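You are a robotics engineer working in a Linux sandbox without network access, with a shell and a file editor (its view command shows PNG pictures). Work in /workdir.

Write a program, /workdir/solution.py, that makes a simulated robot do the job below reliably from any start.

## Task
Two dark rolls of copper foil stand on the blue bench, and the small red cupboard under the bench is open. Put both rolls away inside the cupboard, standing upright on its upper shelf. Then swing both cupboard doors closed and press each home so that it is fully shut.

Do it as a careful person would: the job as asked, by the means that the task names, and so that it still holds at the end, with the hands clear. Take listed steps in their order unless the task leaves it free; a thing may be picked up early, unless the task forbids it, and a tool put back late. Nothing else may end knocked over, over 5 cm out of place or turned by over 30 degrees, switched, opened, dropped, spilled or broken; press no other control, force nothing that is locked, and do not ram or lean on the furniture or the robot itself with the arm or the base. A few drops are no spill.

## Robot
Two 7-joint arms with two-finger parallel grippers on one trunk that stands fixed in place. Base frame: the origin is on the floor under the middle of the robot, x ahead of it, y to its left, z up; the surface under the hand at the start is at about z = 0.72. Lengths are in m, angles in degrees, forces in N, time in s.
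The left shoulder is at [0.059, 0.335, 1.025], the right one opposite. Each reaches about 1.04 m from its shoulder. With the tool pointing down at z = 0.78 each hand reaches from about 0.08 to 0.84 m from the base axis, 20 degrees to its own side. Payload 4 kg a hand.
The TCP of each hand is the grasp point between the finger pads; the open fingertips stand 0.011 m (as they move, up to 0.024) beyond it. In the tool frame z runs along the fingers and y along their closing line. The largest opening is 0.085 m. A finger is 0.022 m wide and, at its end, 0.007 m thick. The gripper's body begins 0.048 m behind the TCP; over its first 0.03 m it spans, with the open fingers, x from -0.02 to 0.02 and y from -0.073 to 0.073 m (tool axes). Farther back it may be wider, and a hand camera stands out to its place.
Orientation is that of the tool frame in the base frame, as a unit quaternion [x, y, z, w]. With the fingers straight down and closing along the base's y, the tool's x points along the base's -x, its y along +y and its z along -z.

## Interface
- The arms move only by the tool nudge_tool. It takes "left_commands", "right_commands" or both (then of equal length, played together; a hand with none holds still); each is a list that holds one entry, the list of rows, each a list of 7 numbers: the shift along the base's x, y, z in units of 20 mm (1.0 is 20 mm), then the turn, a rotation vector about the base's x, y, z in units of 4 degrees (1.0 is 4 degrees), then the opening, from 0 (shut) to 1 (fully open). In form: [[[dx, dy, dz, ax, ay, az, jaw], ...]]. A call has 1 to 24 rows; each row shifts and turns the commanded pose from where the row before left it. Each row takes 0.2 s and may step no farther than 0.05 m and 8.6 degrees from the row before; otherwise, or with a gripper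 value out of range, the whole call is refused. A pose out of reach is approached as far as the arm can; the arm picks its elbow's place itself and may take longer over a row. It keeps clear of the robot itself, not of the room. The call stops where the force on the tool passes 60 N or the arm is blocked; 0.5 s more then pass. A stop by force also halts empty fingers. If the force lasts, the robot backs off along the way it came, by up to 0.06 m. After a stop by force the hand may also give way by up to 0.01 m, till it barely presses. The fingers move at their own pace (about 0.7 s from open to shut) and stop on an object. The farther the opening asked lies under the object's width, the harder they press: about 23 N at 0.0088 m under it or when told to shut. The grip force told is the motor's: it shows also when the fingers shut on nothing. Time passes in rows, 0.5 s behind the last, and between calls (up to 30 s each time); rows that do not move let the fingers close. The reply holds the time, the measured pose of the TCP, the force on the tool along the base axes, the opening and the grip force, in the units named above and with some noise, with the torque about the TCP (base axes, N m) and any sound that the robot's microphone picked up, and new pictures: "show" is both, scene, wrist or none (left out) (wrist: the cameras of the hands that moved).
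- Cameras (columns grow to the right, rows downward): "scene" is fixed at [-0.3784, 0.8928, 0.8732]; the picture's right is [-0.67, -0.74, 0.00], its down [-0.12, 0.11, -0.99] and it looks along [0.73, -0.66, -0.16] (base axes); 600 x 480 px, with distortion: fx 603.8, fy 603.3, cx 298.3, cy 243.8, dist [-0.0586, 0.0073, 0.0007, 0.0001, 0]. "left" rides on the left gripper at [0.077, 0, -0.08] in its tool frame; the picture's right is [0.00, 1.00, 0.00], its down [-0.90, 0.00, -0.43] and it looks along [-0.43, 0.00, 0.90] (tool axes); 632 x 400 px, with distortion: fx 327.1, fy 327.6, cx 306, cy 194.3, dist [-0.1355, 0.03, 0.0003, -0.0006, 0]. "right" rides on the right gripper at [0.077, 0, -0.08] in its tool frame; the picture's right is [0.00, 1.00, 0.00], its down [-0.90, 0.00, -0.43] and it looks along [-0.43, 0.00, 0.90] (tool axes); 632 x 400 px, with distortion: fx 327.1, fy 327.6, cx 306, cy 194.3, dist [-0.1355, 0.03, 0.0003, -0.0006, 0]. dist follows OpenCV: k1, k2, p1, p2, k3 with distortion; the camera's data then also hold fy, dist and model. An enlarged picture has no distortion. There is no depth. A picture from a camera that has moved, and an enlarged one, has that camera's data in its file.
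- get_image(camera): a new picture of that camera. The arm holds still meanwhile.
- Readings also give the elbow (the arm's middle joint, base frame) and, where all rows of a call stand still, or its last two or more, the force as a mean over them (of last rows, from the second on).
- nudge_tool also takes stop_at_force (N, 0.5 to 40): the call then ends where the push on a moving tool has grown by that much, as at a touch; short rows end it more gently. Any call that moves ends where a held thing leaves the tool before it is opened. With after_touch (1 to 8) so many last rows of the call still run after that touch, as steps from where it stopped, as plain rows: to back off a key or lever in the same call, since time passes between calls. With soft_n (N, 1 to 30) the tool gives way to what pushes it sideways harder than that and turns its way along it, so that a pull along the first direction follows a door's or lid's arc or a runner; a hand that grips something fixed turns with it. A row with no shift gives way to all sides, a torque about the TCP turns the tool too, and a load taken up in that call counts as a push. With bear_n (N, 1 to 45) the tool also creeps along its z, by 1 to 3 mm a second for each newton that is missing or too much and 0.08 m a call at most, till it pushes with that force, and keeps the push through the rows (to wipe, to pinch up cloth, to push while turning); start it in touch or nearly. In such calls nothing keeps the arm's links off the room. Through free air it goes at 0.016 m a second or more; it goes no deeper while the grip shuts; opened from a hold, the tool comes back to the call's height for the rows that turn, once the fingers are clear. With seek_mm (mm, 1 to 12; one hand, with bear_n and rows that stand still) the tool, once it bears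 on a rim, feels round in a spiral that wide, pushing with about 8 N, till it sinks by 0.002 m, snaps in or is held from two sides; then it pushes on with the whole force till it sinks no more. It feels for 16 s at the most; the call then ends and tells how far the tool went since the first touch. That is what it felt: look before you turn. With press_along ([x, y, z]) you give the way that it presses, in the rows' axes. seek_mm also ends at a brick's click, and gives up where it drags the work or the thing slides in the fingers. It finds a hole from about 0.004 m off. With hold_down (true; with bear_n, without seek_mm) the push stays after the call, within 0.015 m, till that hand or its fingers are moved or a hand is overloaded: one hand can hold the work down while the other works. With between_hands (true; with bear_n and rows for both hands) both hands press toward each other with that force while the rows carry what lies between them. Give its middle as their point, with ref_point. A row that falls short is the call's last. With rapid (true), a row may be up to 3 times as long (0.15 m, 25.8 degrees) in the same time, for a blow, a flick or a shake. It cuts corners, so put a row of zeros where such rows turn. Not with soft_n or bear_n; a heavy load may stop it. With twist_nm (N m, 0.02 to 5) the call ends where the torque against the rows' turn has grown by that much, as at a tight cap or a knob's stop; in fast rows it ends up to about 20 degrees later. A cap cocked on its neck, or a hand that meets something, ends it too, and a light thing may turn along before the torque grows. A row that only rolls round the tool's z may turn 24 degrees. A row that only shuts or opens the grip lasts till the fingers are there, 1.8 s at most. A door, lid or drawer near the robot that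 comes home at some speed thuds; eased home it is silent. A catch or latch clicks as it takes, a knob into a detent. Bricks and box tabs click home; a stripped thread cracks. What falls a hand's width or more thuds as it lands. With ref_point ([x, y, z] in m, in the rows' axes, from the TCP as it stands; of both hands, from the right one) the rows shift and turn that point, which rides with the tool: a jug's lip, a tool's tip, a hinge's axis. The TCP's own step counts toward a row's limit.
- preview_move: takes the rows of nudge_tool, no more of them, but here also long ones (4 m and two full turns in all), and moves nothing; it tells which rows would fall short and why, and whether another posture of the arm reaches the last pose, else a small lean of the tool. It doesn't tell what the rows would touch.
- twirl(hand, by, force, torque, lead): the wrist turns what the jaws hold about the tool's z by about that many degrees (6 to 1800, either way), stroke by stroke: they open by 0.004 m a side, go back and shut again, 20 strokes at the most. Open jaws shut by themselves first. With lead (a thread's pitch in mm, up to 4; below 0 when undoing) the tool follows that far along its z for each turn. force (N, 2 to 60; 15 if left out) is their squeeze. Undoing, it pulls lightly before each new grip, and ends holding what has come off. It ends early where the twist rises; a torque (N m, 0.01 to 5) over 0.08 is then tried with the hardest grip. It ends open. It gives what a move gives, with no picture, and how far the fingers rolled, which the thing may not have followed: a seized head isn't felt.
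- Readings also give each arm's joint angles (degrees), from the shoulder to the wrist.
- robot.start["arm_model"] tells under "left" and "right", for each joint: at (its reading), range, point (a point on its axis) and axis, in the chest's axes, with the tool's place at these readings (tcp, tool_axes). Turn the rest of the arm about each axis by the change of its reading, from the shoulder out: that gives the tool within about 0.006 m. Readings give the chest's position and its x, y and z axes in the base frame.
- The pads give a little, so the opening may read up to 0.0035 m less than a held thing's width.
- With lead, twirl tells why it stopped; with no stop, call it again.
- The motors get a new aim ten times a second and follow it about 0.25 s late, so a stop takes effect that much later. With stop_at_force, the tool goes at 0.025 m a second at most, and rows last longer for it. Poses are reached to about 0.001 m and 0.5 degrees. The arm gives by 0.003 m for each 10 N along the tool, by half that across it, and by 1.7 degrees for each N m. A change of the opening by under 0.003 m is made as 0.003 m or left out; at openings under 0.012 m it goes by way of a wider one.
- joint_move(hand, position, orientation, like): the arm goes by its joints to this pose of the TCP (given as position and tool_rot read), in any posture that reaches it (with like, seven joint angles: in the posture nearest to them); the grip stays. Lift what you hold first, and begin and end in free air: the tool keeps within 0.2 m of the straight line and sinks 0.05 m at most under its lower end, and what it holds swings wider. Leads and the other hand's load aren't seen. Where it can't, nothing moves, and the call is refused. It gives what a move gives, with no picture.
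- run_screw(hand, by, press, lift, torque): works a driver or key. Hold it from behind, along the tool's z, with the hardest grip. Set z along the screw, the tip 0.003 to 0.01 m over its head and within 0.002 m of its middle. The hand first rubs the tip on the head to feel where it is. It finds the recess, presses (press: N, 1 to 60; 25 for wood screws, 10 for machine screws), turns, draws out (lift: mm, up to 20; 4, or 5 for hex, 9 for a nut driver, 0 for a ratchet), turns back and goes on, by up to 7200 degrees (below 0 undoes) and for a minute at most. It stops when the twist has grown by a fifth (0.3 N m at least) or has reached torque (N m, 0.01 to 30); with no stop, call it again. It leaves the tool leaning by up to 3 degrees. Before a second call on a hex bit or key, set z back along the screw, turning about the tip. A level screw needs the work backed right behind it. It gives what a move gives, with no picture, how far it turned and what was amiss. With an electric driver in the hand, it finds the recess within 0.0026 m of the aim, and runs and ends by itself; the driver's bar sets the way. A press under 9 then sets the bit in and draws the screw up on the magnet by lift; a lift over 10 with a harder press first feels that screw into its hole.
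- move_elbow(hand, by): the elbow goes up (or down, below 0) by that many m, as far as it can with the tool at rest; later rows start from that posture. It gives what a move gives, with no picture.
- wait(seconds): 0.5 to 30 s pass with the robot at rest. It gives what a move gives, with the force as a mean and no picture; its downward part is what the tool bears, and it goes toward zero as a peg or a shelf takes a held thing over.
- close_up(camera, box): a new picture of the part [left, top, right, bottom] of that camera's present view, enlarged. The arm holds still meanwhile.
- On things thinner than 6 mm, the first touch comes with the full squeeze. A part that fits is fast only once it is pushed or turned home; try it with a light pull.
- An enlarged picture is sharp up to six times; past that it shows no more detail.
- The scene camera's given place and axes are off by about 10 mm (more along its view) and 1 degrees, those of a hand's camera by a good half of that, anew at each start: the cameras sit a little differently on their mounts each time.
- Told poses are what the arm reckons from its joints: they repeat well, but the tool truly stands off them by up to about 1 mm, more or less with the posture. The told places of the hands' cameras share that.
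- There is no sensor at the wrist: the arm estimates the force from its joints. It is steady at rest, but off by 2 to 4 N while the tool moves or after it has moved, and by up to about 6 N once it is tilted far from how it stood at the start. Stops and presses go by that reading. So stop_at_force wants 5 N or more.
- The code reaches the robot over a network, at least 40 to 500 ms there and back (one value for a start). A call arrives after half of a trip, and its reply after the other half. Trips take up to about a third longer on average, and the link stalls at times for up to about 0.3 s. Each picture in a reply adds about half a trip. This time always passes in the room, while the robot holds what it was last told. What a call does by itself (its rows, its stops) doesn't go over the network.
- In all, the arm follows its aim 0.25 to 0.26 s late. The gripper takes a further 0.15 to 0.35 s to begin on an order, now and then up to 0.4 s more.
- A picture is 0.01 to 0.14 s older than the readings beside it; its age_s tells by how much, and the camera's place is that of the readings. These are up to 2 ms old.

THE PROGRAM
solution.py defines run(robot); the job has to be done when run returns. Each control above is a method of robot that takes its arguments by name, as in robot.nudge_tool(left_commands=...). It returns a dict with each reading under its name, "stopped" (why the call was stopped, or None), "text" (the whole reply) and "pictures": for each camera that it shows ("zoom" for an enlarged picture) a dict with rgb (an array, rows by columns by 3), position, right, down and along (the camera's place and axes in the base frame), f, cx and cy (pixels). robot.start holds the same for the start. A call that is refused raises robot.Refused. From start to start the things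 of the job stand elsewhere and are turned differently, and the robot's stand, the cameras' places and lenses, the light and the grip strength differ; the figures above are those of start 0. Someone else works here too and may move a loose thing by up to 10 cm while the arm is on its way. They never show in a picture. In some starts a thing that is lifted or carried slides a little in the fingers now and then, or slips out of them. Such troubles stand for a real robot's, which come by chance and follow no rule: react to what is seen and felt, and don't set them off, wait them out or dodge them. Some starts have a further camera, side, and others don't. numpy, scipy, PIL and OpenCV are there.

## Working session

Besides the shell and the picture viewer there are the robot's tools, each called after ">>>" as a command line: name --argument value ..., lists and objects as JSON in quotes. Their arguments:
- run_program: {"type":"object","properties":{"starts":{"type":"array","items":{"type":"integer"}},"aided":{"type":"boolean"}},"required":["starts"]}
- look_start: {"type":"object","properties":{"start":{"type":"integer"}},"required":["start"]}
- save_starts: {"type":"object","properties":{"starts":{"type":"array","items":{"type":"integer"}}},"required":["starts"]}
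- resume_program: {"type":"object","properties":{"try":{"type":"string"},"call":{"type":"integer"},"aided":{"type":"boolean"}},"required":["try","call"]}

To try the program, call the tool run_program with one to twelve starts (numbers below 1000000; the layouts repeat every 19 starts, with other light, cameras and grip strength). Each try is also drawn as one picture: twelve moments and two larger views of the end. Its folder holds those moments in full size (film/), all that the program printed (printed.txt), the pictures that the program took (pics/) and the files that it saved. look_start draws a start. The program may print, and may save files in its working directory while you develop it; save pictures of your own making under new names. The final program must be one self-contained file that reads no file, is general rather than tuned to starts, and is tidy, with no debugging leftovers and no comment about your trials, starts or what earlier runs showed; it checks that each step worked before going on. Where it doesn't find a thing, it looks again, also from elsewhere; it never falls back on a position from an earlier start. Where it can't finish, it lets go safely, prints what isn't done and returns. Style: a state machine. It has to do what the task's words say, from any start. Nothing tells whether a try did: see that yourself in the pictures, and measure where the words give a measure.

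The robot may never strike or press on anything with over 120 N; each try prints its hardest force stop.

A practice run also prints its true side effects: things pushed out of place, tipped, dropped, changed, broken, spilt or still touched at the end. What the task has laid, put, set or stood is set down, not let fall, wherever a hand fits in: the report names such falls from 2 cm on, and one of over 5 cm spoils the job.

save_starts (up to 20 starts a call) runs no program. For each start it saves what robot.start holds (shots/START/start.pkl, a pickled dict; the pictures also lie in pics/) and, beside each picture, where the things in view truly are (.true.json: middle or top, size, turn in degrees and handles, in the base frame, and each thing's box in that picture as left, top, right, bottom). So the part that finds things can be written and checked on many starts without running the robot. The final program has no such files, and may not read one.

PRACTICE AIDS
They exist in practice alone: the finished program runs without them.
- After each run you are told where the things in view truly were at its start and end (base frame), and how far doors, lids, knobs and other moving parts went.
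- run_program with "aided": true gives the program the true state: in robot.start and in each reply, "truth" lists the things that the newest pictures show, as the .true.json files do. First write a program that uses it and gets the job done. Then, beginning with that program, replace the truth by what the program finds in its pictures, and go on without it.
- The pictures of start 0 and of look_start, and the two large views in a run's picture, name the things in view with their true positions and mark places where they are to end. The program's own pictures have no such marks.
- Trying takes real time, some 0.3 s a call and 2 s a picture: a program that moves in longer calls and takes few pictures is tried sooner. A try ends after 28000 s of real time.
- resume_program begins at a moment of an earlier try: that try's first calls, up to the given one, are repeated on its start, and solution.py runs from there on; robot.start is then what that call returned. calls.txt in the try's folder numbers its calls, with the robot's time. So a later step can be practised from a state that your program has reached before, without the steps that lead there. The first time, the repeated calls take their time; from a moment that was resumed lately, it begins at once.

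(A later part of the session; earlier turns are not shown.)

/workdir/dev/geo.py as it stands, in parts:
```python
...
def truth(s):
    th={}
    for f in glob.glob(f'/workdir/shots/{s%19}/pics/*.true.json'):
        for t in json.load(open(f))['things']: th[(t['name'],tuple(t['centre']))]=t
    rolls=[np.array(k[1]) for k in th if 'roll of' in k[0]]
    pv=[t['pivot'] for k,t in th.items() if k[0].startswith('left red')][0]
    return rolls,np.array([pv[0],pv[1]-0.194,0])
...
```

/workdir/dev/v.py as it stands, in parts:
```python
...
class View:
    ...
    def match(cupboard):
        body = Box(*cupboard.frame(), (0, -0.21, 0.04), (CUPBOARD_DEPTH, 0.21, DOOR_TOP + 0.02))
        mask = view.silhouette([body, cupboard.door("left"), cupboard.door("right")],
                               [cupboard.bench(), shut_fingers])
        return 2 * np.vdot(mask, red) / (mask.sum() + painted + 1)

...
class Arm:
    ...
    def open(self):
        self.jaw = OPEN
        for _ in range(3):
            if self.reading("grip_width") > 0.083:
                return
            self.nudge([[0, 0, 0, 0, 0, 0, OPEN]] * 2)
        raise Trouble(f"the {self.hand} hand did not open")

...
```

View /workdir/runs/007_start13/film.png

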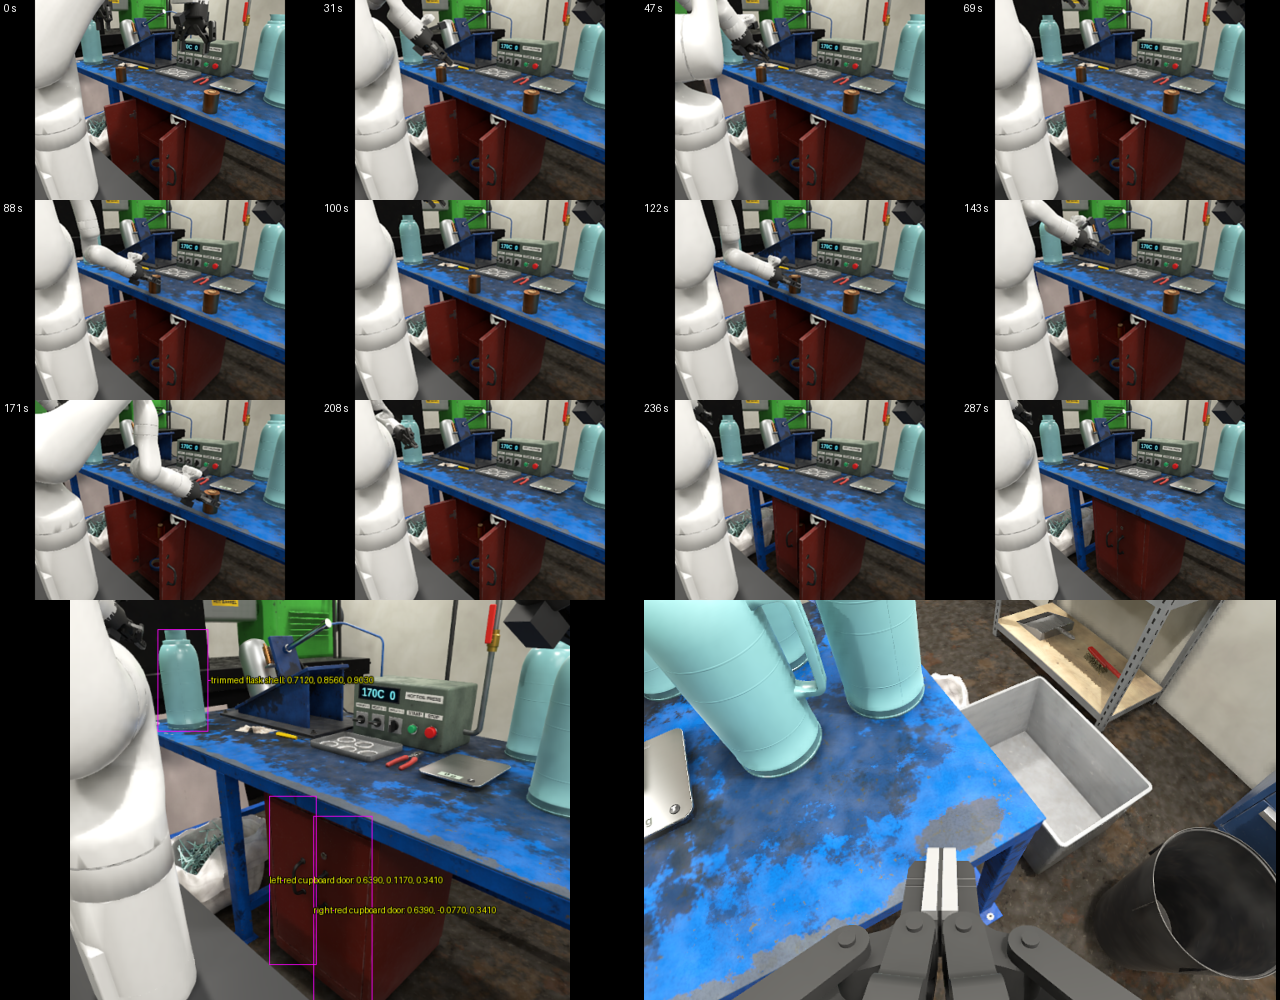

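```bash
cd /workdir/runs; ls 007_start13; grep -v shot 007_start13/trace.txt | sed 's/array//g; s/  */ /g; s/stopped in row//; s/the force on the tool changed.*/TOUCH/' | cut -c1-170
```

```text
calls.txt
film
film.png
pics
printed.txt
shots.pkl
solution.py
trace.txt
== calibrate left 0.0
 n1 l 1.4 [0.4867 0.2414 1.0298] [-14. 23. -38. 86. 14. 76. 155.] F [ 1. -0.1 -1.3] w 0.0851 0.0 
 n3 r 2.7 [ 0.5344 -0.2592 1.0307] [-24. 35. -59. 77. 30. 84. 147.] F [ 0.5 0.3 -0.4] w 0.0851 0.1 
 jm l 12.7 [0.46 0.5798 1.0497] [-28. -1. 7. 135. 22. -9. -19.] F [ 1.6 -0.4 0.8] w 0.0851 0.1 
 jm r 23.5 [ 0.4604 -0.5799 1.0501] [-34. -1. 1. 135. 24. -9. -21.] F [-1.4 0.4 0.4] w 0.0851 0.1 
 mounts [([-0.0048, -0.0061, -0.0121]), ([ 0.0033, -0.0047, -0.0104])]
== find_cupboard left 12.7
 jm l 31.5 [ 0.4196 -0.0303 0.9096] [ 61. 24. -0. 124. -86. -28. 50.] F [ 0.7 -0.6 0.8] w 0.0851 0.0 
 n2 l 33.6 [ 0.4198 -0.0303 0.9097] [ 61. 24. -0. 124. -86. -27. 50.] F [ 0.8 -0.6 0.7] w 0.0 26.1 
 jm l 40.3 [0.4597 0.5802 1.0498] [-27. -1. 8. 135. 24. -10. -21.] F [ 1.1 -0.9 0.1] w 0.0 27.0 
 jm r 46.7 [0.42 0.0299 0.9097] [ 60. 24. -2. 124. -87. -28. 52.] F [-1.1 0.5 0.9] w 0.0851 0.0 
 n2 r 48.8 [0.4203 0.0298 0.9101] [ 60. 24. -2. 124. -87. -28. 52.] F [-1.1 0.4 0.9] w 0.0 25.9 
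 [ 0.6287 0.0246 -0.0895 97.9052 100.1002]
== find_rolls right 48.8
 jm r 56.4 [ 0.5701 -0.2201 1.1197] [ 27. 2. 7. 107. 26. 31. -38.] F [-2.6 1.6 0.4] w 0.0 26.5 
 n2 r 58.5 [ 0.5701 -0.2201 1.1198] [ 27. 2. 7. 107. 26. 31. -37.] F [-2.6 1.6 0.3] w 0.0848 0.1 
 rolls [(([ 0.6074, -0.3016, 0.72 ]), 0.52)]
 jm l 62.2 [0.5696 0.22 1.1203] [ 18. 2. -3. 107. 27. 32. -38.] F [ 1.8 -0.1 0.4] w 0.0 27.2 
 n2 l 64.3 [0.5696 0.2201 1.1202] [ 18. 2. -3. 107. 27. 32. -38.] F [ 1.9 -0.1 0.5] w 0.0851 0.0 
 rolls [(([0.5818, 0.266 , 0.72 ]), 0.65)]
 waiting [([ 0.6074, -0.3016, 0.72 ]), ([0.5818, 0.266 , 0.72 ])] route left [0.5818 0.266 0.72 ] 30 -0.02 0.07 -5
== approach right 58.5
 jm r 68.8 [ 0.4593 -0.5803 1.0503] [-26. -1. 9. 135. 24. -9. -21.] F [-0.6 1.3 1.8] w 0.0848 0.1 
 jm l 75.5 [0.5185 0.2296 0.9356] [ 47. 31. 2. 130. -87. -56. 22.] F [ 2.6 -0.6 0.3] w 0.0851 0.1 
 rolls [(([0.5817, 0.2638, 0.72 ]), 0.7)]
 n3 l 77.2 [0.5401 0.2409 0.8493] [ 44. 46. 2. 128. -75. -57. 6.] F [ 1. -0.3 1.3] w 0.0851 0.1 
 rolls [(([0.5825, 0.2633, 0.72 ]), 0.73)]
 n20 l 82.5 [0.5803 0.2602 0.7654] [ 38. 60. 4. 123. -63. -58. -5.] F [ 1.1 -1.4 0.4] w 0.0851 0.0 
== grip left 82.5
 rolls [(([0.5834, 0.2627, 0.7192]), 0.73)]
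 n2 l 85.4 [0.5801 0.2602 0.7658] [ 38. 60. 4. 123. -63. -58. -5.] F [ 1.3 -1.5 0. ] w 0.0595 32.6 
== carry_to_edge left 85.4
 n10 l 88.1 [0.5936 0.0043 0.782 ] [ 48. 58. -0. 114. -46. -54. 7.] F [0.9 1.3 3.1] w 0.06 32.0 
 rolls [(([0.6008, 0.0026, 0.7193]), 0.74)]
== put_back left 88.1
 n12 l 90.1 [0.5924 0.0034 0.7821] [ 48. 58. -0. 114. -46. -55. 6.] F [ 1.6 -0.9 0.7] w 0.06 32.3  4 (left hand): TOUCH
 rolls [(([0.5997, 0.0019, 0.7192]), 0.74)]
 n2 l 92.4 [0.5937 0.0049 0.7819] [ 48. 58. 0. 114. -46. -54. 7.] F [ 0.9 -0.3 0.1] w 0.0848 0.0 
== withdraw left 92.4
 n7 l 94.5 [0.5926 0.0047 0.9201] [ 51. 38. 4. 116. -59. -41. 24.] F [ 2.7 -0.5 0.7] w 0.0848 0.0 
== find_rolls left 94.5
 jm l 99.9 [0.5701 0.2205 1.1204] [ 23. 2. 3. 106. 26. 32. -37.] F [ 0.5 -1.9 -0.2] w 0.0848 0.1 
 rolls [(([0.6007, 0.0073, 0.72 ]), 0.45)]
 jm r 103.6 [ 0.5707 -0.2194 1.1199] [ 18. 3. -3. 106. 27. 32. -38.] F [-1.9 -0.1 -0.1] w 0.0848 0.0 
 rolls [(([ 0.607 , -0.3019, 0.72 ]), 0.51), (([0.5984, 0.0082, 0.72 ]), 0.55)]
 waiting [([0.6007, 0.0073, 0.72 ]), ([ 0.607 , -0.3019, 0.72 ])] route left [0.6007 0.0073 0.72 ] -12 -0.02 0.07 -5
== approach left 99.9
 jm r 107.5 [ 0.4598 -0.5802 1.0495] [-14. -2. 21. 136. 19. -9. -16.] F [-2.1 1.1 0.4] w 0.0848 0.1 
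 jm l 112.2 [0.5296 0.0227 0.9346] [ 50. 31. 1. 129. -48. -45. 17.] F [ 0.5 -1.1 1.1] w 0.0848 0.1 
 rolls [(([0.6 , 0.0055, 0.72 ]), 0.69), (([ 0.609 , -0.2985, 0.72 ]), 0.42)]
 n3 l 114.2 [0.5529 0.0161 0.8506] [ 47. 46. -1. 126. -39. -54. 6.] F [-0.1 -0.7 1. ] w 0.0848 0.1 
 rolls [(([0.6002, 0.0043, 0.72 ]), 0.73)]
 n20 l 119.4 [0.5975 0.004 0.7645] [ 44. 60. 0. 116. -32. -57. 2.] F [-0.3 -0.8 0.8] w 0.0848 0.0 
== grip left 119.4
 rolls [(([0.6009, 0.0034, 0.7193]), 0.74)]
 n2 l 122.3 [0.5973 0.0043 0.7648] [ 44. 60. 0. 116. -32. -57. 2.] F [ 0.2 -0.7 0.9] w 0.0592 32.5 
== carry_to_edge left 122.3
 n3 l 123.6 [0.5936 0.0044 0.7793] [ 49. 58. 1. 114. -47. -54. 6.] F [ 1.4 -1.3 -2.5] w 0.0592 32.7 
 rolls [(([0.5971, 0.0029, 0.7337]), 0.72)]
== carry_inside left 123.6
 n18 l 128.6 [0.7256 0.0946 0.4325] [ 31. 108. 5. 64. -27. -50. -0.] F [ 1.3 -0.9 -1.2] w 0.0592 32.9 
== set_down left 128.6
 n20 l 132.5 [0.7265 0.0942 0.4019] [ 31. 113. 5. 56. -29. -48. 1.] F [ 0.9 -1.7 0. ] w 0.0592 32.8  16 (left hand): TOUCH
 rolls [(([0.731 , 0.0929, 0.3514]), 0.68)]
 n2 l 134.7 [0.7263 0.0944 0.4016] [ 30. 112. 5. 56. -28. -48. 1.] F [ 1.6 -1.1 0.5] w 0.0851 0.0 
== check_shelf left 134.7
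 n6 l 136.7 [0.6182 0.1036 0.4326] [ 36. 107. 2. 82. -28. -66. -6.] F [ 1.8 -0.5 -0.2] w 0.0851 0.0 
 rolls [(([0.7283, 0.0939, 0.352 ]), 0.6)]
 stowed [([0.7283, 0.0939, 0.352 ])]
== withdraw left 136.7
 n23 l 142.6 [0.5242 0.0054 0.9295] [ 59. 34. 3. 123. -66. -46. 24.] F [ 0.3 -1.2 -0.2] w 0.0851 0.1 
== find_rolls left 142.6
 jm l 148.2 [0.57 0.2208 1.1204] [ 26. 2. 6. 107. 26. 32. -37.] F [ 0.9 -1.7 0.3] w 0.0851 0.0 
 rolls []
 jm r 151.8 [ 0.57 -0.2197 1.12 ] [ 15. 3. -6. 106. 28. 32. -39.] F [-2.7 1.3 -0.1] w 0.0848 0.1 
 rolls [(([ 0.6072, -0.3019, 0.72 ]), 0.51)]
 waiting [([ 0.6072, -0.3019, 0.72 ])] route right [ 0.6072 -0.3019 0.72 ] -19 0.02 -0.07 5
== approach left 148.2
 jm l 155.7 [0.4599 0.5803 1.0499] [-26. -1. 9. 135. 21. -10. -18.] F [ 1.6 -1.2 0.5] w 0.0851 0.1 
 jm r 160.9 [ 0.5375 -0.2791 0.9352] [ 32. 28. 2. 140. -56. -52. 11.] F [-2. 1.4 0.9] w 0.0848 0.0 
 rolls [(([ 0.6094, -0.3034, 0.72 ]), 0.68)]
 n3 r 162.8 [ 0.5646 -0.2872 0.8495] [ 28. 46. 1. 138. -44. -62. -4.] F [-0.9 1.2 0.6] w 0.0848 0.0 
 rolls [(([ 0.6094, -0.3038, 0.72 ]), 0.72)]
 n20 r 168.0 [ 0.6061 -0.3039 0.7653] [ 22. 61. 2. 129. -36. -66. -8.] F [-1.7 1.2 1.1] w 0.0848 0.0 
== grip right 168.0
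 rolls [(([ 0.6091, -0.3044, 0.7207]), 0.73)]
 n2 r 170.9 [ 0.6061 -0.3036 0.7658] [ 22. 60. 2. 129. -36. -66. -8.] F [-2. 1.3 1. ] w 0.0595 32.4 
== carry_to_edge right 170.9
 n13 r 174.3 [0.5941 0.0452 0.7794] [ 49. 60. -5. 106. -56. -54. 17.] F [-1.2 0.7 -1.6] w 0.0595 33.0 
 rolls [(([0.5977, 0.0449, 0.7341]), 0.73)]
== carry_inside right 174.3
 n18 r 179.5 [ 0.7251 -0.0466 0.4322] [ 34. 108. 1. 58. -34. -48. 8.] F [-1.9 1.2 -2.1] w 0.0592 32.2 
== set_down right 179.5
 n19 r 183.3 [ 0.7264 -0.0462 0.4013] [ 34. 114. 1. 50. -36. -45. 10.] F [-3.2 0.7 1.6] w 0.0592 32.1  16 (right hand): TOUCH
 rolls [(([ 0.7307, -0.0466, 0.3528]), 0.59)]
 n2 r 185.3 [ 0.7263 -0.0462 0.4013] [ 34. 114. 1. 50. -36. -46. 10.] F [-3.1 0.4 1.4] w 0.0851 0.0 
== check_shelf right 185.3
 n6 r 187.4 [ 0.6173 -0.0554 0.4313] [ 39. 106. -2. 77. -33. -62. -0.] F [-1.5 -0.4 0. ] w 0.0851 0.1 
 rolls [(([ 0.7296, -0.0459, 0.352 ]), 0.53), (([0.7303, 0.095 , 0.352 ]), 0.5)]
 stowed [([0.7283, 0.0939, 0.352 ]), ([ 0.7296, -0.0459, 0.352 ])]
== withdraw right 187.4
 n23 r 193.3 [0.5248 0.0444 0.93 ] [ 56. 37. -6. 114. -74. -51. 33.] F [-1.9 1.7 -0.5] w 0.0851 0.0 
== swing_door right 193.3
 jm r 199.2 [ 0.4598 -0.5803 1.0502] [-29. -1. 6. 135. 25. -10. -22.] F [-1.5 1.6 1.7] w 0.0851 0.0 
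 n2 l 201.4 [0.4602 0.5803 1.05 ] [-26. -1. 9. 135. 21. -10. -18.] F [ 1. -1.1 0. ] w 0.0 19.8 
 jm l 207.6 [0.4586 0.2997 0.9361] [-34. 42. -1. 106. 127. -82. 62.] F [-0.3 -1.1 0.4] w 0.0 19.5 
 n19 l 212.1 [0.4785 0.2996 0.5756] [-38. 88. -5. 97. 105. -54. 94.] F [-1.3 -1.3 0.7] w 0.0 19.3 
 n24 l 217.6 [0.507 0.1217 0.562 ] [-27. 104. -24. 112. 49. -58. 140.] F [ 0.5 -1.8 0.9] w 0.0 19.5 
 n13 l 220.9 [0.591 0.0726 0.5523] [-18. 111. -37. 101. 32. -66. 143.] F [-0.4 -1.7 0.7] w 0.0 19.9 click
== press_door left 220.9
 n17 l 224.3 [0.6046 0.0702 0.5508] [-17. 111. -37. 99. 32. -65. 141.] F [-1.6 -2. 1.1] w 0.0 19.2  14 (left hand): TOUCH
 n2 l 225.4 [0.5798 0.071 0.5503] [-14. 111. -34. 102. 31. -72. 140.] F [ 1.6 -0.9 0.1] w 0.0 19.5 
 n20 l 230.3 [0.4514 0.185 0.9271] [-27. 40. -10. 117. 116. -67. 64.] F [-0.7 -0.4 -1.1] w 0.0 19.5 
== swing_door left 230.3
 jm l 235.8 [0.46 0.5801 1.0499] [-32. -1. 2. 135. 22. -10. -19.] F [ 1.4 -0.2 1. ] w 0.0 19.6 
 n2 r 237.7 [ 0.46 -0.5803 1.0504] [-29. -1. 6. 135. 25. -10. -22.] F [-1.3 0.9 0.6] w 0.0 26.2 
 jm r 243.5 [ 0.4604 -0.2561 0.9366] [-29. 41. -1. 110. 122. -79. 63.] F [1.8 0.3 0.4] w 0.0 25.8 
 n19 r 248.0 [ 0.4804 -0.256 0.5757] [-33. 88. -6. 100. 98. -53. 99.] F [0.2 0.5 0.4] w 0.0 26.2 
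 n24 r 254.2 [ 0.5061 -0.0741 0.5612] [-18. 105. -26. 111. 42. -64. 139.] F [-0.7 1.7 1. ] w 0.0 26.7 
 n13 r 258.3 [ 0.5913 -0.0233 0.5509] [ -8. 110. -38. 98. 26. -69. 140.] F [-2.7 0.4 -0.4] w 0.0 26.2 click
== press_door right 258.3
 n17 r 261.7 [ 0.6045 -0.0217 0.549 ] [ -7. 110. -38. 96. 25. -69. 139.] F [-5. 0. 0.8] w 0.0 25.5  14 (right hand): TOUCH
 n2 r 262.8 [ 0.5794 -0.0217 0.5512] [ -7. 112. -37. 99. 26. -74. 140.] F [-1.7 0.2 0.4] w 0.0 26.6 
 n20 r 267.5 [ 0.4512 -0.1351 0.9266] [-25. 40. -16. 120. 111. -60. 65.] F [ 0.9 1. -0.3] w 0.0 26.7 
== check_doors right 267.5
 jm r 278.8 [0.449 0.0847 0.9096] [ 60. 30. -2. 113. -97. -28. 64.] F [-1.7 0.7 1.1] w 0.0 27.0 
 n2 r 279.9 [0.449 0.0846 0.9095] [ 60. 30. -2. 113. -97. -28. 64.] F [-1.7 0.6 1.1] w 0.0 26.0 
 [ 0.6287 0.0246 -0.0895 4. 4. ]
== finish right 279.9
 jm r 287.2 [ 0.4602 -0.58 1.05 ] [-31. -1. 4. 135. 24. -9. -21.] F [-1.8 0.6 0. ] w 0.0 25.9 
```

```bash
cd /workdir/dev; cat > summ.py <<'E'
import sys,glob,re,numpy as np
from geo import truth
AB=dict(calibrate='',find_cupboard='',find_rolls='F',approach='A',grip='G',carry_to_edge='e',put_back='[PUTBACK]',carry_inside='i',set_down='s',check_shelf='c',move_farther_in='[FARTHER]',withdraw='w ',swing_door='D',press_door='p',check_doors='k',give_up='[GIVEUP]',finish='.')
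for d in sorted(glob.glob(f'/workdir/runs/{sys.argv[1]}_start*'),key=lambda d:int(d.split('start')[1])):
    s=int(d.split('start')[1]);L=open(d+'/trace.txt').read().split('\n');o=truth(s)[1]
    seq=''.join(AB.get(l.split()[1],'['+l.split()[1]+']') for l in L if l.startswith('=='))
    cup=[np.array(l.strip(' []').split(),float) for l in L if re.match(r'   \[',l)]
    sc=[float(x) for l in L if ' rolls ' in l for x in re.findall(r'\]\), (0\.\d+)\)',l)[:1]]
    ev=[l.split('): ')[-1][:30] for l in L if 'stopped' in l and 'changed by' not in l]+['thud' for l in L if 'thud' in l]
    print(s,s%19,seq,'cup',cup and (((cup[0][:2]-o[:2])*1000).round(),cup[0][2:].round(),cup[-1][3:]).__repr__().replace('array','').replace(' ','').replace('.',''),'min',min(sc or [0]),ev)
E
python3 summ.py 007
```

```text
0 0 FAGeiscw FAGeiscw DpDpk. cup (([-2,1]),([-0,98,99]),([6,6])) min 0.45 []
13 13 FAGe[PUTBACK]w FAGeiscw FAGeiscw DpDpk. cup (([-1,5]),([-0,98,100]),([4,4])) min 0.45 []
```

>>> run_program --starts '[2,4,5,6,7,9,11,12,14,17]'

```text
start 2: the program ran to its end; ended at 266 s after 107 calls; force stops 0; side effects: foil roll tipped; foil roll on the floor; foil roll was dropped, not set down; roll of copper foil was let fall 74 cm into its place; picture: runs/008_start2/film.png
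truly, at the start (base frame, m): roll of copper foil middle [0.594, -0.183, 0.762], turned 177.0 degrees; roll of copper foil middle [0.718, -0.196, 0.762], turned 171.0 degrees; left red cupboard door middle [0.483, 0.172, 0.341], turned to 100.0 degrees (shut 0.0, open 105.0); right red cupboard door middle [0.483, -0.232, 0.341], turned to 100.0 degrees (shut 0.0, open 105.0); sprue middle [0.86, -0.54, 1.102], turned -110.0 degrees; untrimmed flask shell middle [0.852, -0.563, 0.903], turned -110.0 degrees; bench scale tare button middle [0.804, -0.345, 0.739], slid to -0.0 (shut 0.0, open 0.002); gasket ring middle [0.825, 0.15, 0.728]; gasket ring middle [0.822, 0.07, 0.727]; gasket ring middle [0.829, -0.008, 0.727]; gasket pick middle [0.807, 0.298, 0.728], turned -86.0 degrees; gasket tray middle [0.865, 0.07, 0.731], turned -90.0 degrees; bench scale middle [0.89, -0.29, 0.729], turned -90.0 degrees
truly, at the end (base frame, m): roll of copper foil middle [0.363, 0.009, 0.03], turned -171.0 degrees; roll of copper foil middle [0.684, 0.039, 0.394], turned -174.0 degrees; left red cupboard door middle [0.483, 0.172, 0.341], turned to 100.0 degrees (shut 0.0, open 105.0); right red cupboard door middle [0.483, -0.232, 0.341], turned to 100.0 degrees (shut 0.0, open 105.0); trimmed flask shell middle [0.662, 0.806, 0.903], turned 60.0 degrees; sprue middle [0.86, -0.54, 1.102], turned -110.0 degrees; untrimmed flask shell middle [0.852, -0.563, 0.903], turned -110.0 degrees
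truly, parts that move: left red cupboard door turns from 0 (shut) to 105 (open) degrees: 100 at the start, 100 to 100 on the way, 100 at the end; right red cupboard door turns from 0 (shut) to 105 (open) degrees: 100 at the start, 100 to 100 on the way, 100 at the end; bench scale tare button slides from 0 (shut) to 2 (open) mm: -0 at the start, -0 to -0 on the way, -0 at the end; stop button of the foil press slides from 0 (shut) to 6 (open) mm: -0 at the start, -0 to -0 on the way, -0 at the end; stamp button of the foil press slides from 0 (shut) to 6 (open) mm: -0 at the start, -0 to -0 on the way, -0 at the end; dwell switch of the foil press turns from 0 (shut) to 90 (open) degrees: 0 at the start, 0 to 0 on the way, 0 at the end; heat switch of the foil press turns from 0 (shut) to 90 (open) degrees: 90 at the start, 90 to 90 on the way, 90 at the end
The roll slipped out of the hand.
FIND_ROLLS: no further roll stands on the bench
Not done: only 1 of 2 rolls stand on the shelf; the left door is not shut; the right door is not shut

start 4: the program ran to its end; ended at 253 s after 83 calls; force stops 0; side effects: none; picture: runs/008_start4/film.png
truly, at the start (base frame, m): roll of copper foil middle [0.684, 0.173, 0.762], turned -11.0 degrees; roll of copper foil middle [0.738, 0.08, 0.762], turned 89.0 degrees; left red cupboard door middle [0.533, 0.172, 0.341], turned to 100.0 degrees (shut 0.0, open 105.0); right red cupboard door middle [0.533, -0.232, 0.341], turned to 100.0 degrees (shut 0.0, open 105.0); bench scale tare button middle [0.854, -0.345, 0.739], slid to -0.0 (shut 0.0, open 0.002); gasket pick middle [0.857, 0.298, 0.728], turned -86.0 degrees; gasket ring middle [0.875, 0.15, 0.728]; pliers middle [0.922, -0.133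, 0.728], turned 5.0 degrees; bench scale middle [0.94, -0.29, 0.729], turned -90.0 degrees; gasket ring middle [0.872, 0.07, 0.727]; gasket ring middle [0.879, -0.008, 0.727]; white rag middle [0.845, 0.512, 0.724], its own corners [[0.858, 0.594, 0.728], [0.902, 0.449, 0.722], [0.818, 0.439, 0.724], [0.783, 0.562, 0.723]], 91% lying open; untrimmed flask shell middle [0.902, -0.563, 0.903], turned -110.0 degrees
truly, at the end (base frame, m): roll of copper foil middle [0.732, -0.104, 0.394], turned 83.0 degrees; left red cupboard door middle [0.639, 0.067, 0.341], turned to -0.0 degrees (shut 0.0, open 105.0); right red cupboard door middle [0.639, -0.127, 0.341], turned to -0.0 degrees (shut 0.0, open 105.0); trimmed flask shell middle [0.712, 0.806, 0.903], turned 60.0 degrees
truly, parts that move: left red cupboard door turns from 0 (shut) to 105 (open) degrees: 100 at the start, -0 to 100 on the way, -0 at the end; right red cupboard door turns from 0 (shut) to 105 (open) degrees: 100 at the start, 0 to 100 on the way, -0 at the end; bench scale tare button slides from 0 (shut) to 2 (open) mm: -0 at the start, -0 to -0 on the way, -0 at the end; power switch of the foil press turns from 0 (shut) to 90 (open) degrees: 90 at the start, 90 to 90 on the way, 90 at the end; heat switch of the foil press turns from 0 (shut) to 90 (open) degrees: 90 at the start, 90 to 90 on the way, 90 at the end; dwell switch of the foil press turns from 0 (shut) to 90 (open) degrees: 0 at the start, 0 to 0 on the way, 0 at the end; stamp button of the foil press slides from 0 (shut) to 6 (open) mm: -0 at the start, -0 to -0 on the way, -0 at the end; stop button of the foil press slides from 0 (shut) to 6 (open) mm: -0 at the start, -0 to -0 on the way, -0 at the end
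Both rolls stowed, both doors shut.

start 5: the program ran to its end; ended at 295 s after 92 calls; force stops 0; side effects: none; picture: runs/008_start5/film.png
truly, at the start (base frame, m): roll of copper foil middle [0.735, 0.256, 0.762], turned -170.0 degrees; roll of copper foil middle [0.684, -0.205, 0.762], turned -135.0 degrees; left red cupboard door middle [0.533, 0.222, 0.341], turned to 100.0 degrees (shut 0.0, open 105.0); right red cupboard door middle [0.533, -0.182, 0.341], turned to 100.0 degrees (shut 0.0, open 105.0); bench scale tare button middle [0.854, -0.295, 0.739], slid to -0.0 (shut 0.0, open 0.002); trimmed flask shell middle [0.712, 0.856, 0.903], turned 60.0 degrees; untrimmed flask shell middle [0.902, -0.513, 0.903], turned -110.0 degrees; bench scale middle [0.94, -0.24, 0.729], turned -90.0 degrees; pliers middle [0.922, -0.083, 0.728], turned 5.0 degrees
truly, at the end (base frame, m): left red cupboard door middle [0.639, 0.117, 0.341], turned to -0.0 degrees (shut 0.0, open 105.0); right red cupboard door middle [0.639, -0.077, 0.341], turned to -0.0 degrees (shut 0.0, open 105.0); trimmed flask shell middle [0.712, 0.856, 0.903], turned 60.0 degrees
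truly, parts that move: left red cupboard door turns from 0 (shut) to 105 (open) degrees: 100 at the start, -0 to 100 on the way, -0 at the end; right red cupboard door turns from 0 (shut) to 105 (open) degrees: 100 at the start, 0 to 100 on the way, -0 at the end; bench scale tare button slides from 0 (shut) to 2 (open) mm: -0 at the start, -0 to -0 on the way, -0 at the end; stop button of the foil press slides from 0 (shut) to 6 (open) mm: -0 at the start, -0 to -0 on the way, -0 at the end; stamp button of the foil press slides from 0 (shut) to 6 (open) mm: -0 at the start, -0 to -0 on the way, -0 at the end; dwell switch of the foil press turns from 0 (shut) to 90 (open) degrees: 0 at the start, 0 to 0 on the way, 0 at the end; power switch of the foil press turns from 0 (shut) to 90 (open) degrees: 90 at the start, 90 to 90 on the way, 90 at the end; heat switch of the foil press turns from 0 (shut) to 90 (open) degrees: 90 at the start, 90 to 90 on the way, 90 at the end
Both rolls stowed, both doors shut.

start 6: the program ran to its end; ended at 287 s after 104 calls; force stops 0; side effects: none; picture: runs/008_start6/film.png
truly, at the start (base frame, m): roll of copper foil middle [0.652, 0.096, 0.762], turned -150.0 degrees; roll of copper foil middle [0.784, -0.407, 0.762], turned 92.0 degrees; left red cupboard door middle [0.533, 0.122, 0.341], turned to 100.0 degrees (shut 0.0, open 105.0); right red cupboard door middle [0.533, -0.282, 0.341], turned to 100.0 degrees (shut 0.0, open 105.0); bench scale tare button middle [0.854, -0.395, 0.739], slid to -0.0 (shut 0.0, open 0.002); gasket pick middle [0.857, 0.248, 0.728], turned -86.0 degrees; gasket ring middle [0.875, 0.1, 0.728]
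truly, at the end (base frame, m): roll of copper foil middle [0.73, -0.012, 0.394], turned -124.0 degrees; roll of copper foil middle [0.73, -0.15, 0.394], turned 108.0 degrees; left red cupboard door middle [0.639, 0.017, 0.341], turned to -0.0 degrees (shut 0.0, open 105.0); right red cupboard door middle [0.639, -0.177, 0.341], turned to -0.0 degrees (shut 0.0, open 105.0); trimmed flask shell middle [0.712, 0.756, 0.903], turned 60.0 degrees
truly, parts that move: left red cupboard door turns from 0 (shut) to 105 (open) degrees: 100 at the start, -0 to 100 on the way, -0 at the end; right red cupboard door turns from 0 (shut) to 105 (open) degrees: 100 at the start, 0 to 100 on the way, -0 at the end; bench scale tare button slides from 0 (shut) to 2 (open) mm: -0 at the start, -0 to -0 on the way, -0 at the end; power switch of the foil press turns from 0 (shut) to 90 (open) degrees: 90 at the start, 90 to 90 on the way, 90 at the end; heat switch of the foil press turns from 0 (shut) to 90 (open) degrees: 90 at the start, 90 to 90 on the way, 90 at the end; dwell switch of the foil press turns from 0 (shut) to 90 (open) degrees: 0 at the start, 0 to 0 on the way, 0 at the end; stamp button of the foil press slides from 0 (shut) to 6 (open) mm: -0 at the start, -0 to -0 on the way, -0 at the end; stop button of the foil press slides from 0 (shut) to 6 (open) mm: -0 at the start, -0 to -0 on the way, -0 at the end
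Both rolls stowed, both doors shut.

start 7: the program ran to its end; ended at 259 s after 86 calls; force stops 0; side effects: none; picture: runs/008_start7/film.png
truly, at the start (base frame, m): roll of copper foil middle [0.604, 0.008, 0.762], turned 88.0 degrees; roll of copper foil middle [0.755, 0.115, 0.762], turned 63.0 degrees; left red cupboard door middle [0.533, 0.222, 0.341], turned to 100.0 degrees (shut 0.0, open 105.0); right red cupboard door middle [0.533, -0.182, 0.341], turned to 100.0 degrees (shut 0.0, open 105.0)
truly, at the end (base frame, m): roll of copper foil middle [0.732, -0.052, 0.394], turned 81.0 degrees; top red cupboard shelf top [0.862, 0.02, 0.352], turned -90.0 degrees; roll of copper foil middle [0.733, 0.089, 0.394], turned 62.0 degrees; left red cupboard door middle [0.639, 0.117, 0.341], turned to -0.0 degrees (shut 0.0, open 105.0); right red cupboard door middle [0.639, -0.077, 0.341], turned to -0.0 degrees (shut 0.0, open 105.0); trimmed flask shell middle [0.712, 0.856, 0.903], turned 60.0 degrees
truly, parts that move: left red cupboard door turns from 0 (shut) to 105 (open) degrees: 100 at the start, -0 to 100 on the way, -0 at the end; right red cupboard door turns from 0 (shut) to 105 (open) degrees: 100 at the start, 0 to 100 on the way, -0 at the end; bench scale tare button slides from 0 (shut) to 2 (open) mm: -0 at the start, -0 to -0 on the way, -0 at the end; stop button of the foil press slides from 0 (shut) to 6 (open) mm: -0 at the start, -0 to -0 on the way, -0 at the end; stamp button of the foil press slides from 0 (shut) to 6 (open) mm: -0 at the start, -0 to -0 on the way, -0 at the end; dwell switch of the foil press turns from 0 (shut) to 90 (open) degrees: 0 at the start, 0 to 0 on the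 way, 0 at the end; heat switch of the foil press turns from 0 (shut) to 90 (open) degrees: 90 at the start, 90 to 90 on the way, 90 at the end; power switch of the foil press turns from 0 (shut) to 90 (open) degrees: 90 at the start, 90 to 90 on the way, 90 at the end
Both rolls stowed, both doors shut.

start 9: the program ran to its end; ended at 919 s after 247 calls; force stops 0; side effects: none; picture: runs/008_start9/film.png
truly, at the start (base frame, m): roll of copper foil middle [0.654, 0.06, 0.762], turned -103.0 degrees; roll of copper foil middle [0.538, -0.044, 0.762], turned 145.0 degrees; left red cupboard door middle [0.483, 0.222, 0.341], turned to 100.0 degrees (shut 0.0, open 105.0); right red cupboard door middle [0.483, -0.182, 0.341], turned to 100.0 degrees (shut 0.0, open 105.0); masking tape middle [0.66, 0.168, 0.652], turned -77.0 degrees; gasket pick middle [0.807, 0.348, 0.728], turned -86.0 degrees; gasket ring middle [0.825, 0.2, 0.728]; gasket ring middle [0.822, 0.12, 0.727]; gasket tray middle [0.865, 0.12, 0.731], turned -90.0 degrees; bench scale tare button middle [0.804, -0.295, 0.739], slid to -0.0 (shut 0.0, open 0.002); gasket ring middle [0.905, 0.194, 0.728]; gasket ring middle [0.829, 0.042, 0.727]; masking tape middle [0.66, 0.002, 0.652], turned -78.0 degrees; white rag middle [0.795, 0.562, 0.724], its own corners [[0.808, 0.644, 0.728], [0.852, 0.499, 0.722], [0.768, 0.489, 0.724], [0.733, 0.612, 0.723]], 91% lying open; gasket ring middle [0.901, 0.114, 0.727]
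truly, at the end (base frame, m): roll of copper foil middle [0.681, -0.047, 0.394], turned -102.0 degrees; roll of copper foil middle [0.681, 0.091, 0.394], turned 148.0 degrees; left red cupboard door middle [0.589, 0.117, 0.341], turned to -0.0 degrees (shut 0.0, open 105.0); right red cupboard door middle [0.589, -0.077, 0.341], turned to -0.0 degrees (shut 0.0, open 105.0); trimmed flask shell middle [0.662, 0.856, 0.903], turned 60.0 degrees; untrimmed flask shell middle [0.852, -0.513, 0.903], turned -110.0 degrees
truly, parts that move: left red cupboard door turns from 0 (shut) to 105 (open) degrees: 100 at the start, -0 to 100 on the way, -0 at the end; right red cupboard door turns from 0 (shut) to 105 (open) degrees: 100 at the start, 0 to 100 on the way, -0 at the end; bench scale tare button slides from 0 (shut) to 2 (open) mm: -0 at the start, -0 to -0 on the way, -0 at the end; stop button of the foil press slides from 0 (shut) to 6 (open) mm: -0 at the start, -0 to -0 on the way, -0 at the end; stamp button of the foil press slides from 0 (shut) to 6 (open) mm: -0 at the start, -0 to -0 on the way, -0 at the end
Both rolls stowed, both doors shut.

start 11: the program ran to its end; ended at 277 s after 84 calls; force stops 0; side effects: none; picture: runs/008_start11/film.png
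truly, at the start (base frame, m): roll of copper foil middle [0.55, -0.117, 0.762], turned -7.0 degrees; roll of copper foil middle [0.533, 0.056, 0.762], turned -78.0 degrees; left red cupboard door middle [0.483, 0.222, 0.341], turned to 100.0 degrees (shut 0.0, open 105.0); right red cupboard door middle [0.483, -0.182, 0.341], turned to 100.0 degrees (shut 0.0, open 105.0); bench scale tare button middle [0.804, -0.295, 0.739], slid to -0.0 (shut 0.0, open 0.002); gasket ring middle [0.825, 0.2, 0.728]; gasket pick middle [0.807, 0.348, 0.728], turned -86.0 degrees; gasket ring middle [0.822, 0.12, 0.727]; bench scale middle [0.89, -0.24, 0.729], turned -90.0 degrees; pliers middle [0.872, -0.083, 0.728], turned 5.0 degrees; untrimmed flask shell middle [0.852, -0.513, 0.903], turned -110.0 degrees; gasket tray middle [0.865, 0.12, 0.731], turned -90.0 degrees; gasket ring middle [0.829, 0.042, 0.727]; gasket ring middle [0.905, 0.194, 0.728]; gasket ring middle [0.901, 0.114, 0.727]; power switch of the foil press middle [0.984, 0.205, 0.785], turned to 90.0 degrees (shut 0.0, open 90.0)
truly, at the end (base frame, m): roll of copper foil middle [0.683, -0.056, 0.394], turned -1.0 degrees; left red cupboard door middle [0.589, 0.117, 0.341], turned to -0.0 degrees (shut 0.0, open 105.0); right red cupboard door middle [0.589, -0.077, 0.341], turned to -0.0 degrees (shut 0.0, open 105.0); trimmed flask shell middle [0.662, 0.856, 0.903], turned 60.0 degrees; sprue middle [0.86, -0.49, 1.102], turned -110.0 degrees; untrimmed flask shell middle [0.852, -0.513, 0.903], turned -110.0 degrees; sprue middle [0.88, -0.71, 1.102], turned 5.0 degrees
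truly, parts that move: left red cupboard door turns from 0 (shut) to 105 (open) degrees: 100 at the start, -0 to 100 on the way, -0 at the end; right red cupboard door turns from 0 (shut) to 105 (open) degrees: 100 at the start, 0 to 100 on the way, -0 at the end; bench scale tare button slides from 0 (shut) to 2 (open) mm: -0 at the start, -0 to -0 on the way, -0 at the end; power switch of the foil press turns from 0 (shut) to 90 (open) degrees: 90 at the start, 90 to 90 on the way, 90 at the end; stamp button of the foil press slides from 0 (shut) to 6 (open) mm: -0 at the start, -0 to -0 on the way, -0 at the end; dwell switch of the foil press turns from 0 (shut) to 90 (open) degrees: 0 at the start, 0 to 0 on the way, 0 at the end; stop button of the foil press slides from 0 (shut) to 6 (open) mm: -0 at the start, -0 to -0 on the way, -0 at the end
Both rolls stowed, both doors shut.

start 12: the program ran to its end; ended at 246 s after 80 calls; force stops 0; side effects: none; picture: runs/008_start12/film.png
truly, at the start (base frame, m): roll of copper foil middle [0.594, 0.296, 0.762], turned 152.0 degrees; roll of copper foil middle [0.677, -0.179, 0.762], turned -154.0 degrees; left red cupboard door middle [0.533, 0.222, 0.341], turned to 100.0 degrees (shut 0.0, open 105.0); right red cupboard door middle [0.533, -0.182, 0.341], turned to 100.0 degrees (shut 0.0, open 105.0); gasket pick middle [0.857, 0.348, 0.728], turned -86.0 degrees; gasket ring middle [0.875, 0.2, 0.728]; gasket ring middle [0.872, 0.12, 0.727]; bench scale tare button middle [0.854, -0.295, 0.739], slid to -0.0 (shut 0.0, open 0.002); gasket tray middle [0.915, 0.12, 0.731], turned -90.0 degrees; gasket ring middle [0.879, 0.042, 0.727]; gasket ring middle [0.955, 0.194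, 0.728]; white rag middle [0.845, 0.562, 0.724], its own corners [[0.858, 0.644, 0.728], [0.902, 0.499, 0.722], [0.818, 0.489, 0.724], [0.783, 0.612, 0.723]], 91% lying open
truly, at the end (base frame, m): roll of copper foil middle [0.732, 0.094, 0.394], turned 115.0 degrees; top red cupboard shelf top [0.862, 0.02, 0.352], turned -90.0 degrees; roll of copper foil middle [0.735, -0.045, 0.394], turned -149.0 degrees; left red cupboard door middle [0.639, 0.117, 0.341], turned to -0.0 degrees (shut 0.0, open 105.0); right red cupboard door middle [0.639, -0.077, 0.341], turned to -0.0 degrees (shut 0.0, open 105.0); trimmed flask shell middle [0.712, 0.856, 0.903], turned 60.0 degrees
truly, parts that move: left red cupboard door turns from 0 (shut) to 105 (open) degrees: 100 at the start, -0 to 100 on the way, -0 at the end; right red cupboard door turns from 0 (shut) to 105 (open) degrees: 100 at the start, 0 to 100 on the way, -0 at the end; bench scale tare button slides from 0 (shut) to 2 (open) mm: -0 at the start, -0 to -0 on the way, -0 at the end; stop button of the foil press slides from 0 (shut) to 6 (open) mm: -0 at the start, -0 to -0 on the way, -0 at the end; stamp button of the foil press slides from 0 (shut) to 6 (open) mm: -0 at the start, -0 to -0 on the way, -0 at the end; dwell switch of the foil press turns from 0 (shut) to 90 (open) degrees: 0 at the start, 0 to 0 on the way, 0 at the end
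Both rolls stowed, both doors shut.

start 14: the program ran to its end; ended at 237 s after 80 calls; force stops 0; side effects: none; picture: runs/008_start14/film.png
truly, at the start (base frame, m): roll of copper foil middle [0.651, 0.094, 0.762], turned 39.0 degrees; roll of copper foil middle [0.542, 0.057, 0.762], turned 139.0 degrees; left red cupboard door middle [0.483, 0.172, 0.341], turned to 100.0 degrees (shut 0.0, open 105.0); right red cupboard door middle [0.483, -0.232, 0.341], turned to 100.0 degrees (shut 0.0, open 105.0); gasket ring middle [0.825, 0.15, 0.728]; gasket ring middle [0.822, 0.07, 0.727]; gasket pick middle [0.807, 0.298, 0.728], turned -86.0 degrees; bench scale tare button middle [0.804, -0.345, 0.739], slid to -0.0 (shut 0.0, open 0.002); gasket ring middle [0.829, -0.008, 0.727]; gasket tray middle [0.865, 0.07, 0.731], turned -90.0 degrees
truly, at the end (base frame, m): roll of copper foil middle [0.683, 0.041, 0.394], turned 41.0 degrees; top red cupboard shelf top [0.812, -0.03, 0.352], turned -90.0 degrees; roll of copper foil middle [0.683, -0.097, 0.394], turned 127.0 degrees; left red cupboard door middle [0.589, 0.067, 0.341], turned to -0.0 degrees (shut 0.0, open 105.0); right red cupboard door middle [0.589, -0.127, 0.341], turned to -0.0 degrees (shut 0.0, open 105.0); trimmed flask shell middle [0.662, 0.806, 0.903], turned 60.0 degrees; untrimmed flask shell middle [0.852, -0.563, 0.903], turned -110.0 degrees
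truly, parts that move: left red cupboard door turns from 0 (shut) to 105 (open) degrees: 100 at the start, -0 to 100 on the way, -0 at the end; right red cupboard door turns from 0 (shut) to 105 (open) degrees: 100 at the start, 0 to 100 on the way, -0 at the end; bench scale tare button slides from 0 (shut) to 2 (open) mm: -0 at the start, -0 to -0 on the way, -0 at the end; heat switch of the foil press turns from 0 (shut) to 90 (open) degrees: 90 at the start, 90 to 90 on the way, 90 at the end; dwell switch of the foil press turns from 0 (shut) to 90 (open) degrees: 0 at the start, 0 to 0 on the way, 0 at the end; stamp button of the foil press slides from 0 (shut) to 6 (open) mm: -0 at the start, -0 to -0 on the way, -0 at the end; power switch of the foil press turns from 0 (shut) to 90 (open) degrees: 90 at the start, 90 to 90 on the way, 90 at the end
Both rolls stowed, both doors shut.

start 17: the program ran to its end; ended at 271 s after 98 calls; force stops 0; side effects: none; picture: runs/008_start17/film.png
truly, at the start (base frame, m): roll of copper foil middle [0.676, 0.386, 0.762], turned 44.0 degrees; roll of copper foil middle [0.759, 0.049, 0.762], turned 5.0 degrees; left red cupboard door middle [0.533, 0.322, 0.341], turned to 100.0 degrees (shut 0.0, open 105.0); right red cupboard door middle [0.533, -0.082, 0.341], turned to 100.0 degrees (shut 0.0, open 105.0); bench scale tare button middle [0.854, -0.195, 0.739], slid to -0.0 (shut 0.0, open 0.002); trimmed flask shell middle [0.712, 0.956, 0.903], turned 60.0 degrees
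truly, at the end (base frame, m): roll of copper foil middle [0.735, 0.19, 0.394], turned 23.0 degrees; top red cupboard shelf top [0.862, 0.12, 0.352], turned -90.0 degrees; roll of copper foil middle [0.731, 0.052, 0.394], turned -4.0 degrees; left red cupboard door middle [0.639, 0.217, 0.341], turned to -0.0 degrees (shut 0.0, open 105.0); right red cupboard door middle [0.639, 0.023, 0.341], turned to -0.0 degrees (shut 0.0, open 105.0)
truly, parts that move: left red cupboard door turns from 0 (shut) to 105 (open) degrees: 100 at the start, -0 to 100 on the way, -0 at the end; right red cupboard door turns from 0 (shut) to 105 (open) degrees: 100 at the start, 0 to 100 on the way, -0 at the end; bench scale tare button slides from 0 (shut) to 2 (open) mm: -0 at the start, -0 to -0 on the way, -0 at the end; stop button of the foil press slides from 0 (shut) to 6 (open) mm: -0 at the start, -0 to -0 on the way, -0 at the end; stamp button of the foil press slides from 0 (shut) to 6 (open) mm: -0 at the start, -0 to -0 on the way, -0 at the end; dwell switch of the foil press turns from 0 (shut) to 90 (open) degrees: 0 at the start, 0 to 0 on the way, 0 at the end; power switch of the foil press turns from 0 (shut) to 90 (open) degrees: 90 at the start, 90 to 90 on the way, 90 at the end; heat switch of the foil press turns from 0 (shut) to 90 (open) degrees: 90 at the start, 90 to 90 on the way, 90 at the end
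Both rolls stowed, both doors shut.
```

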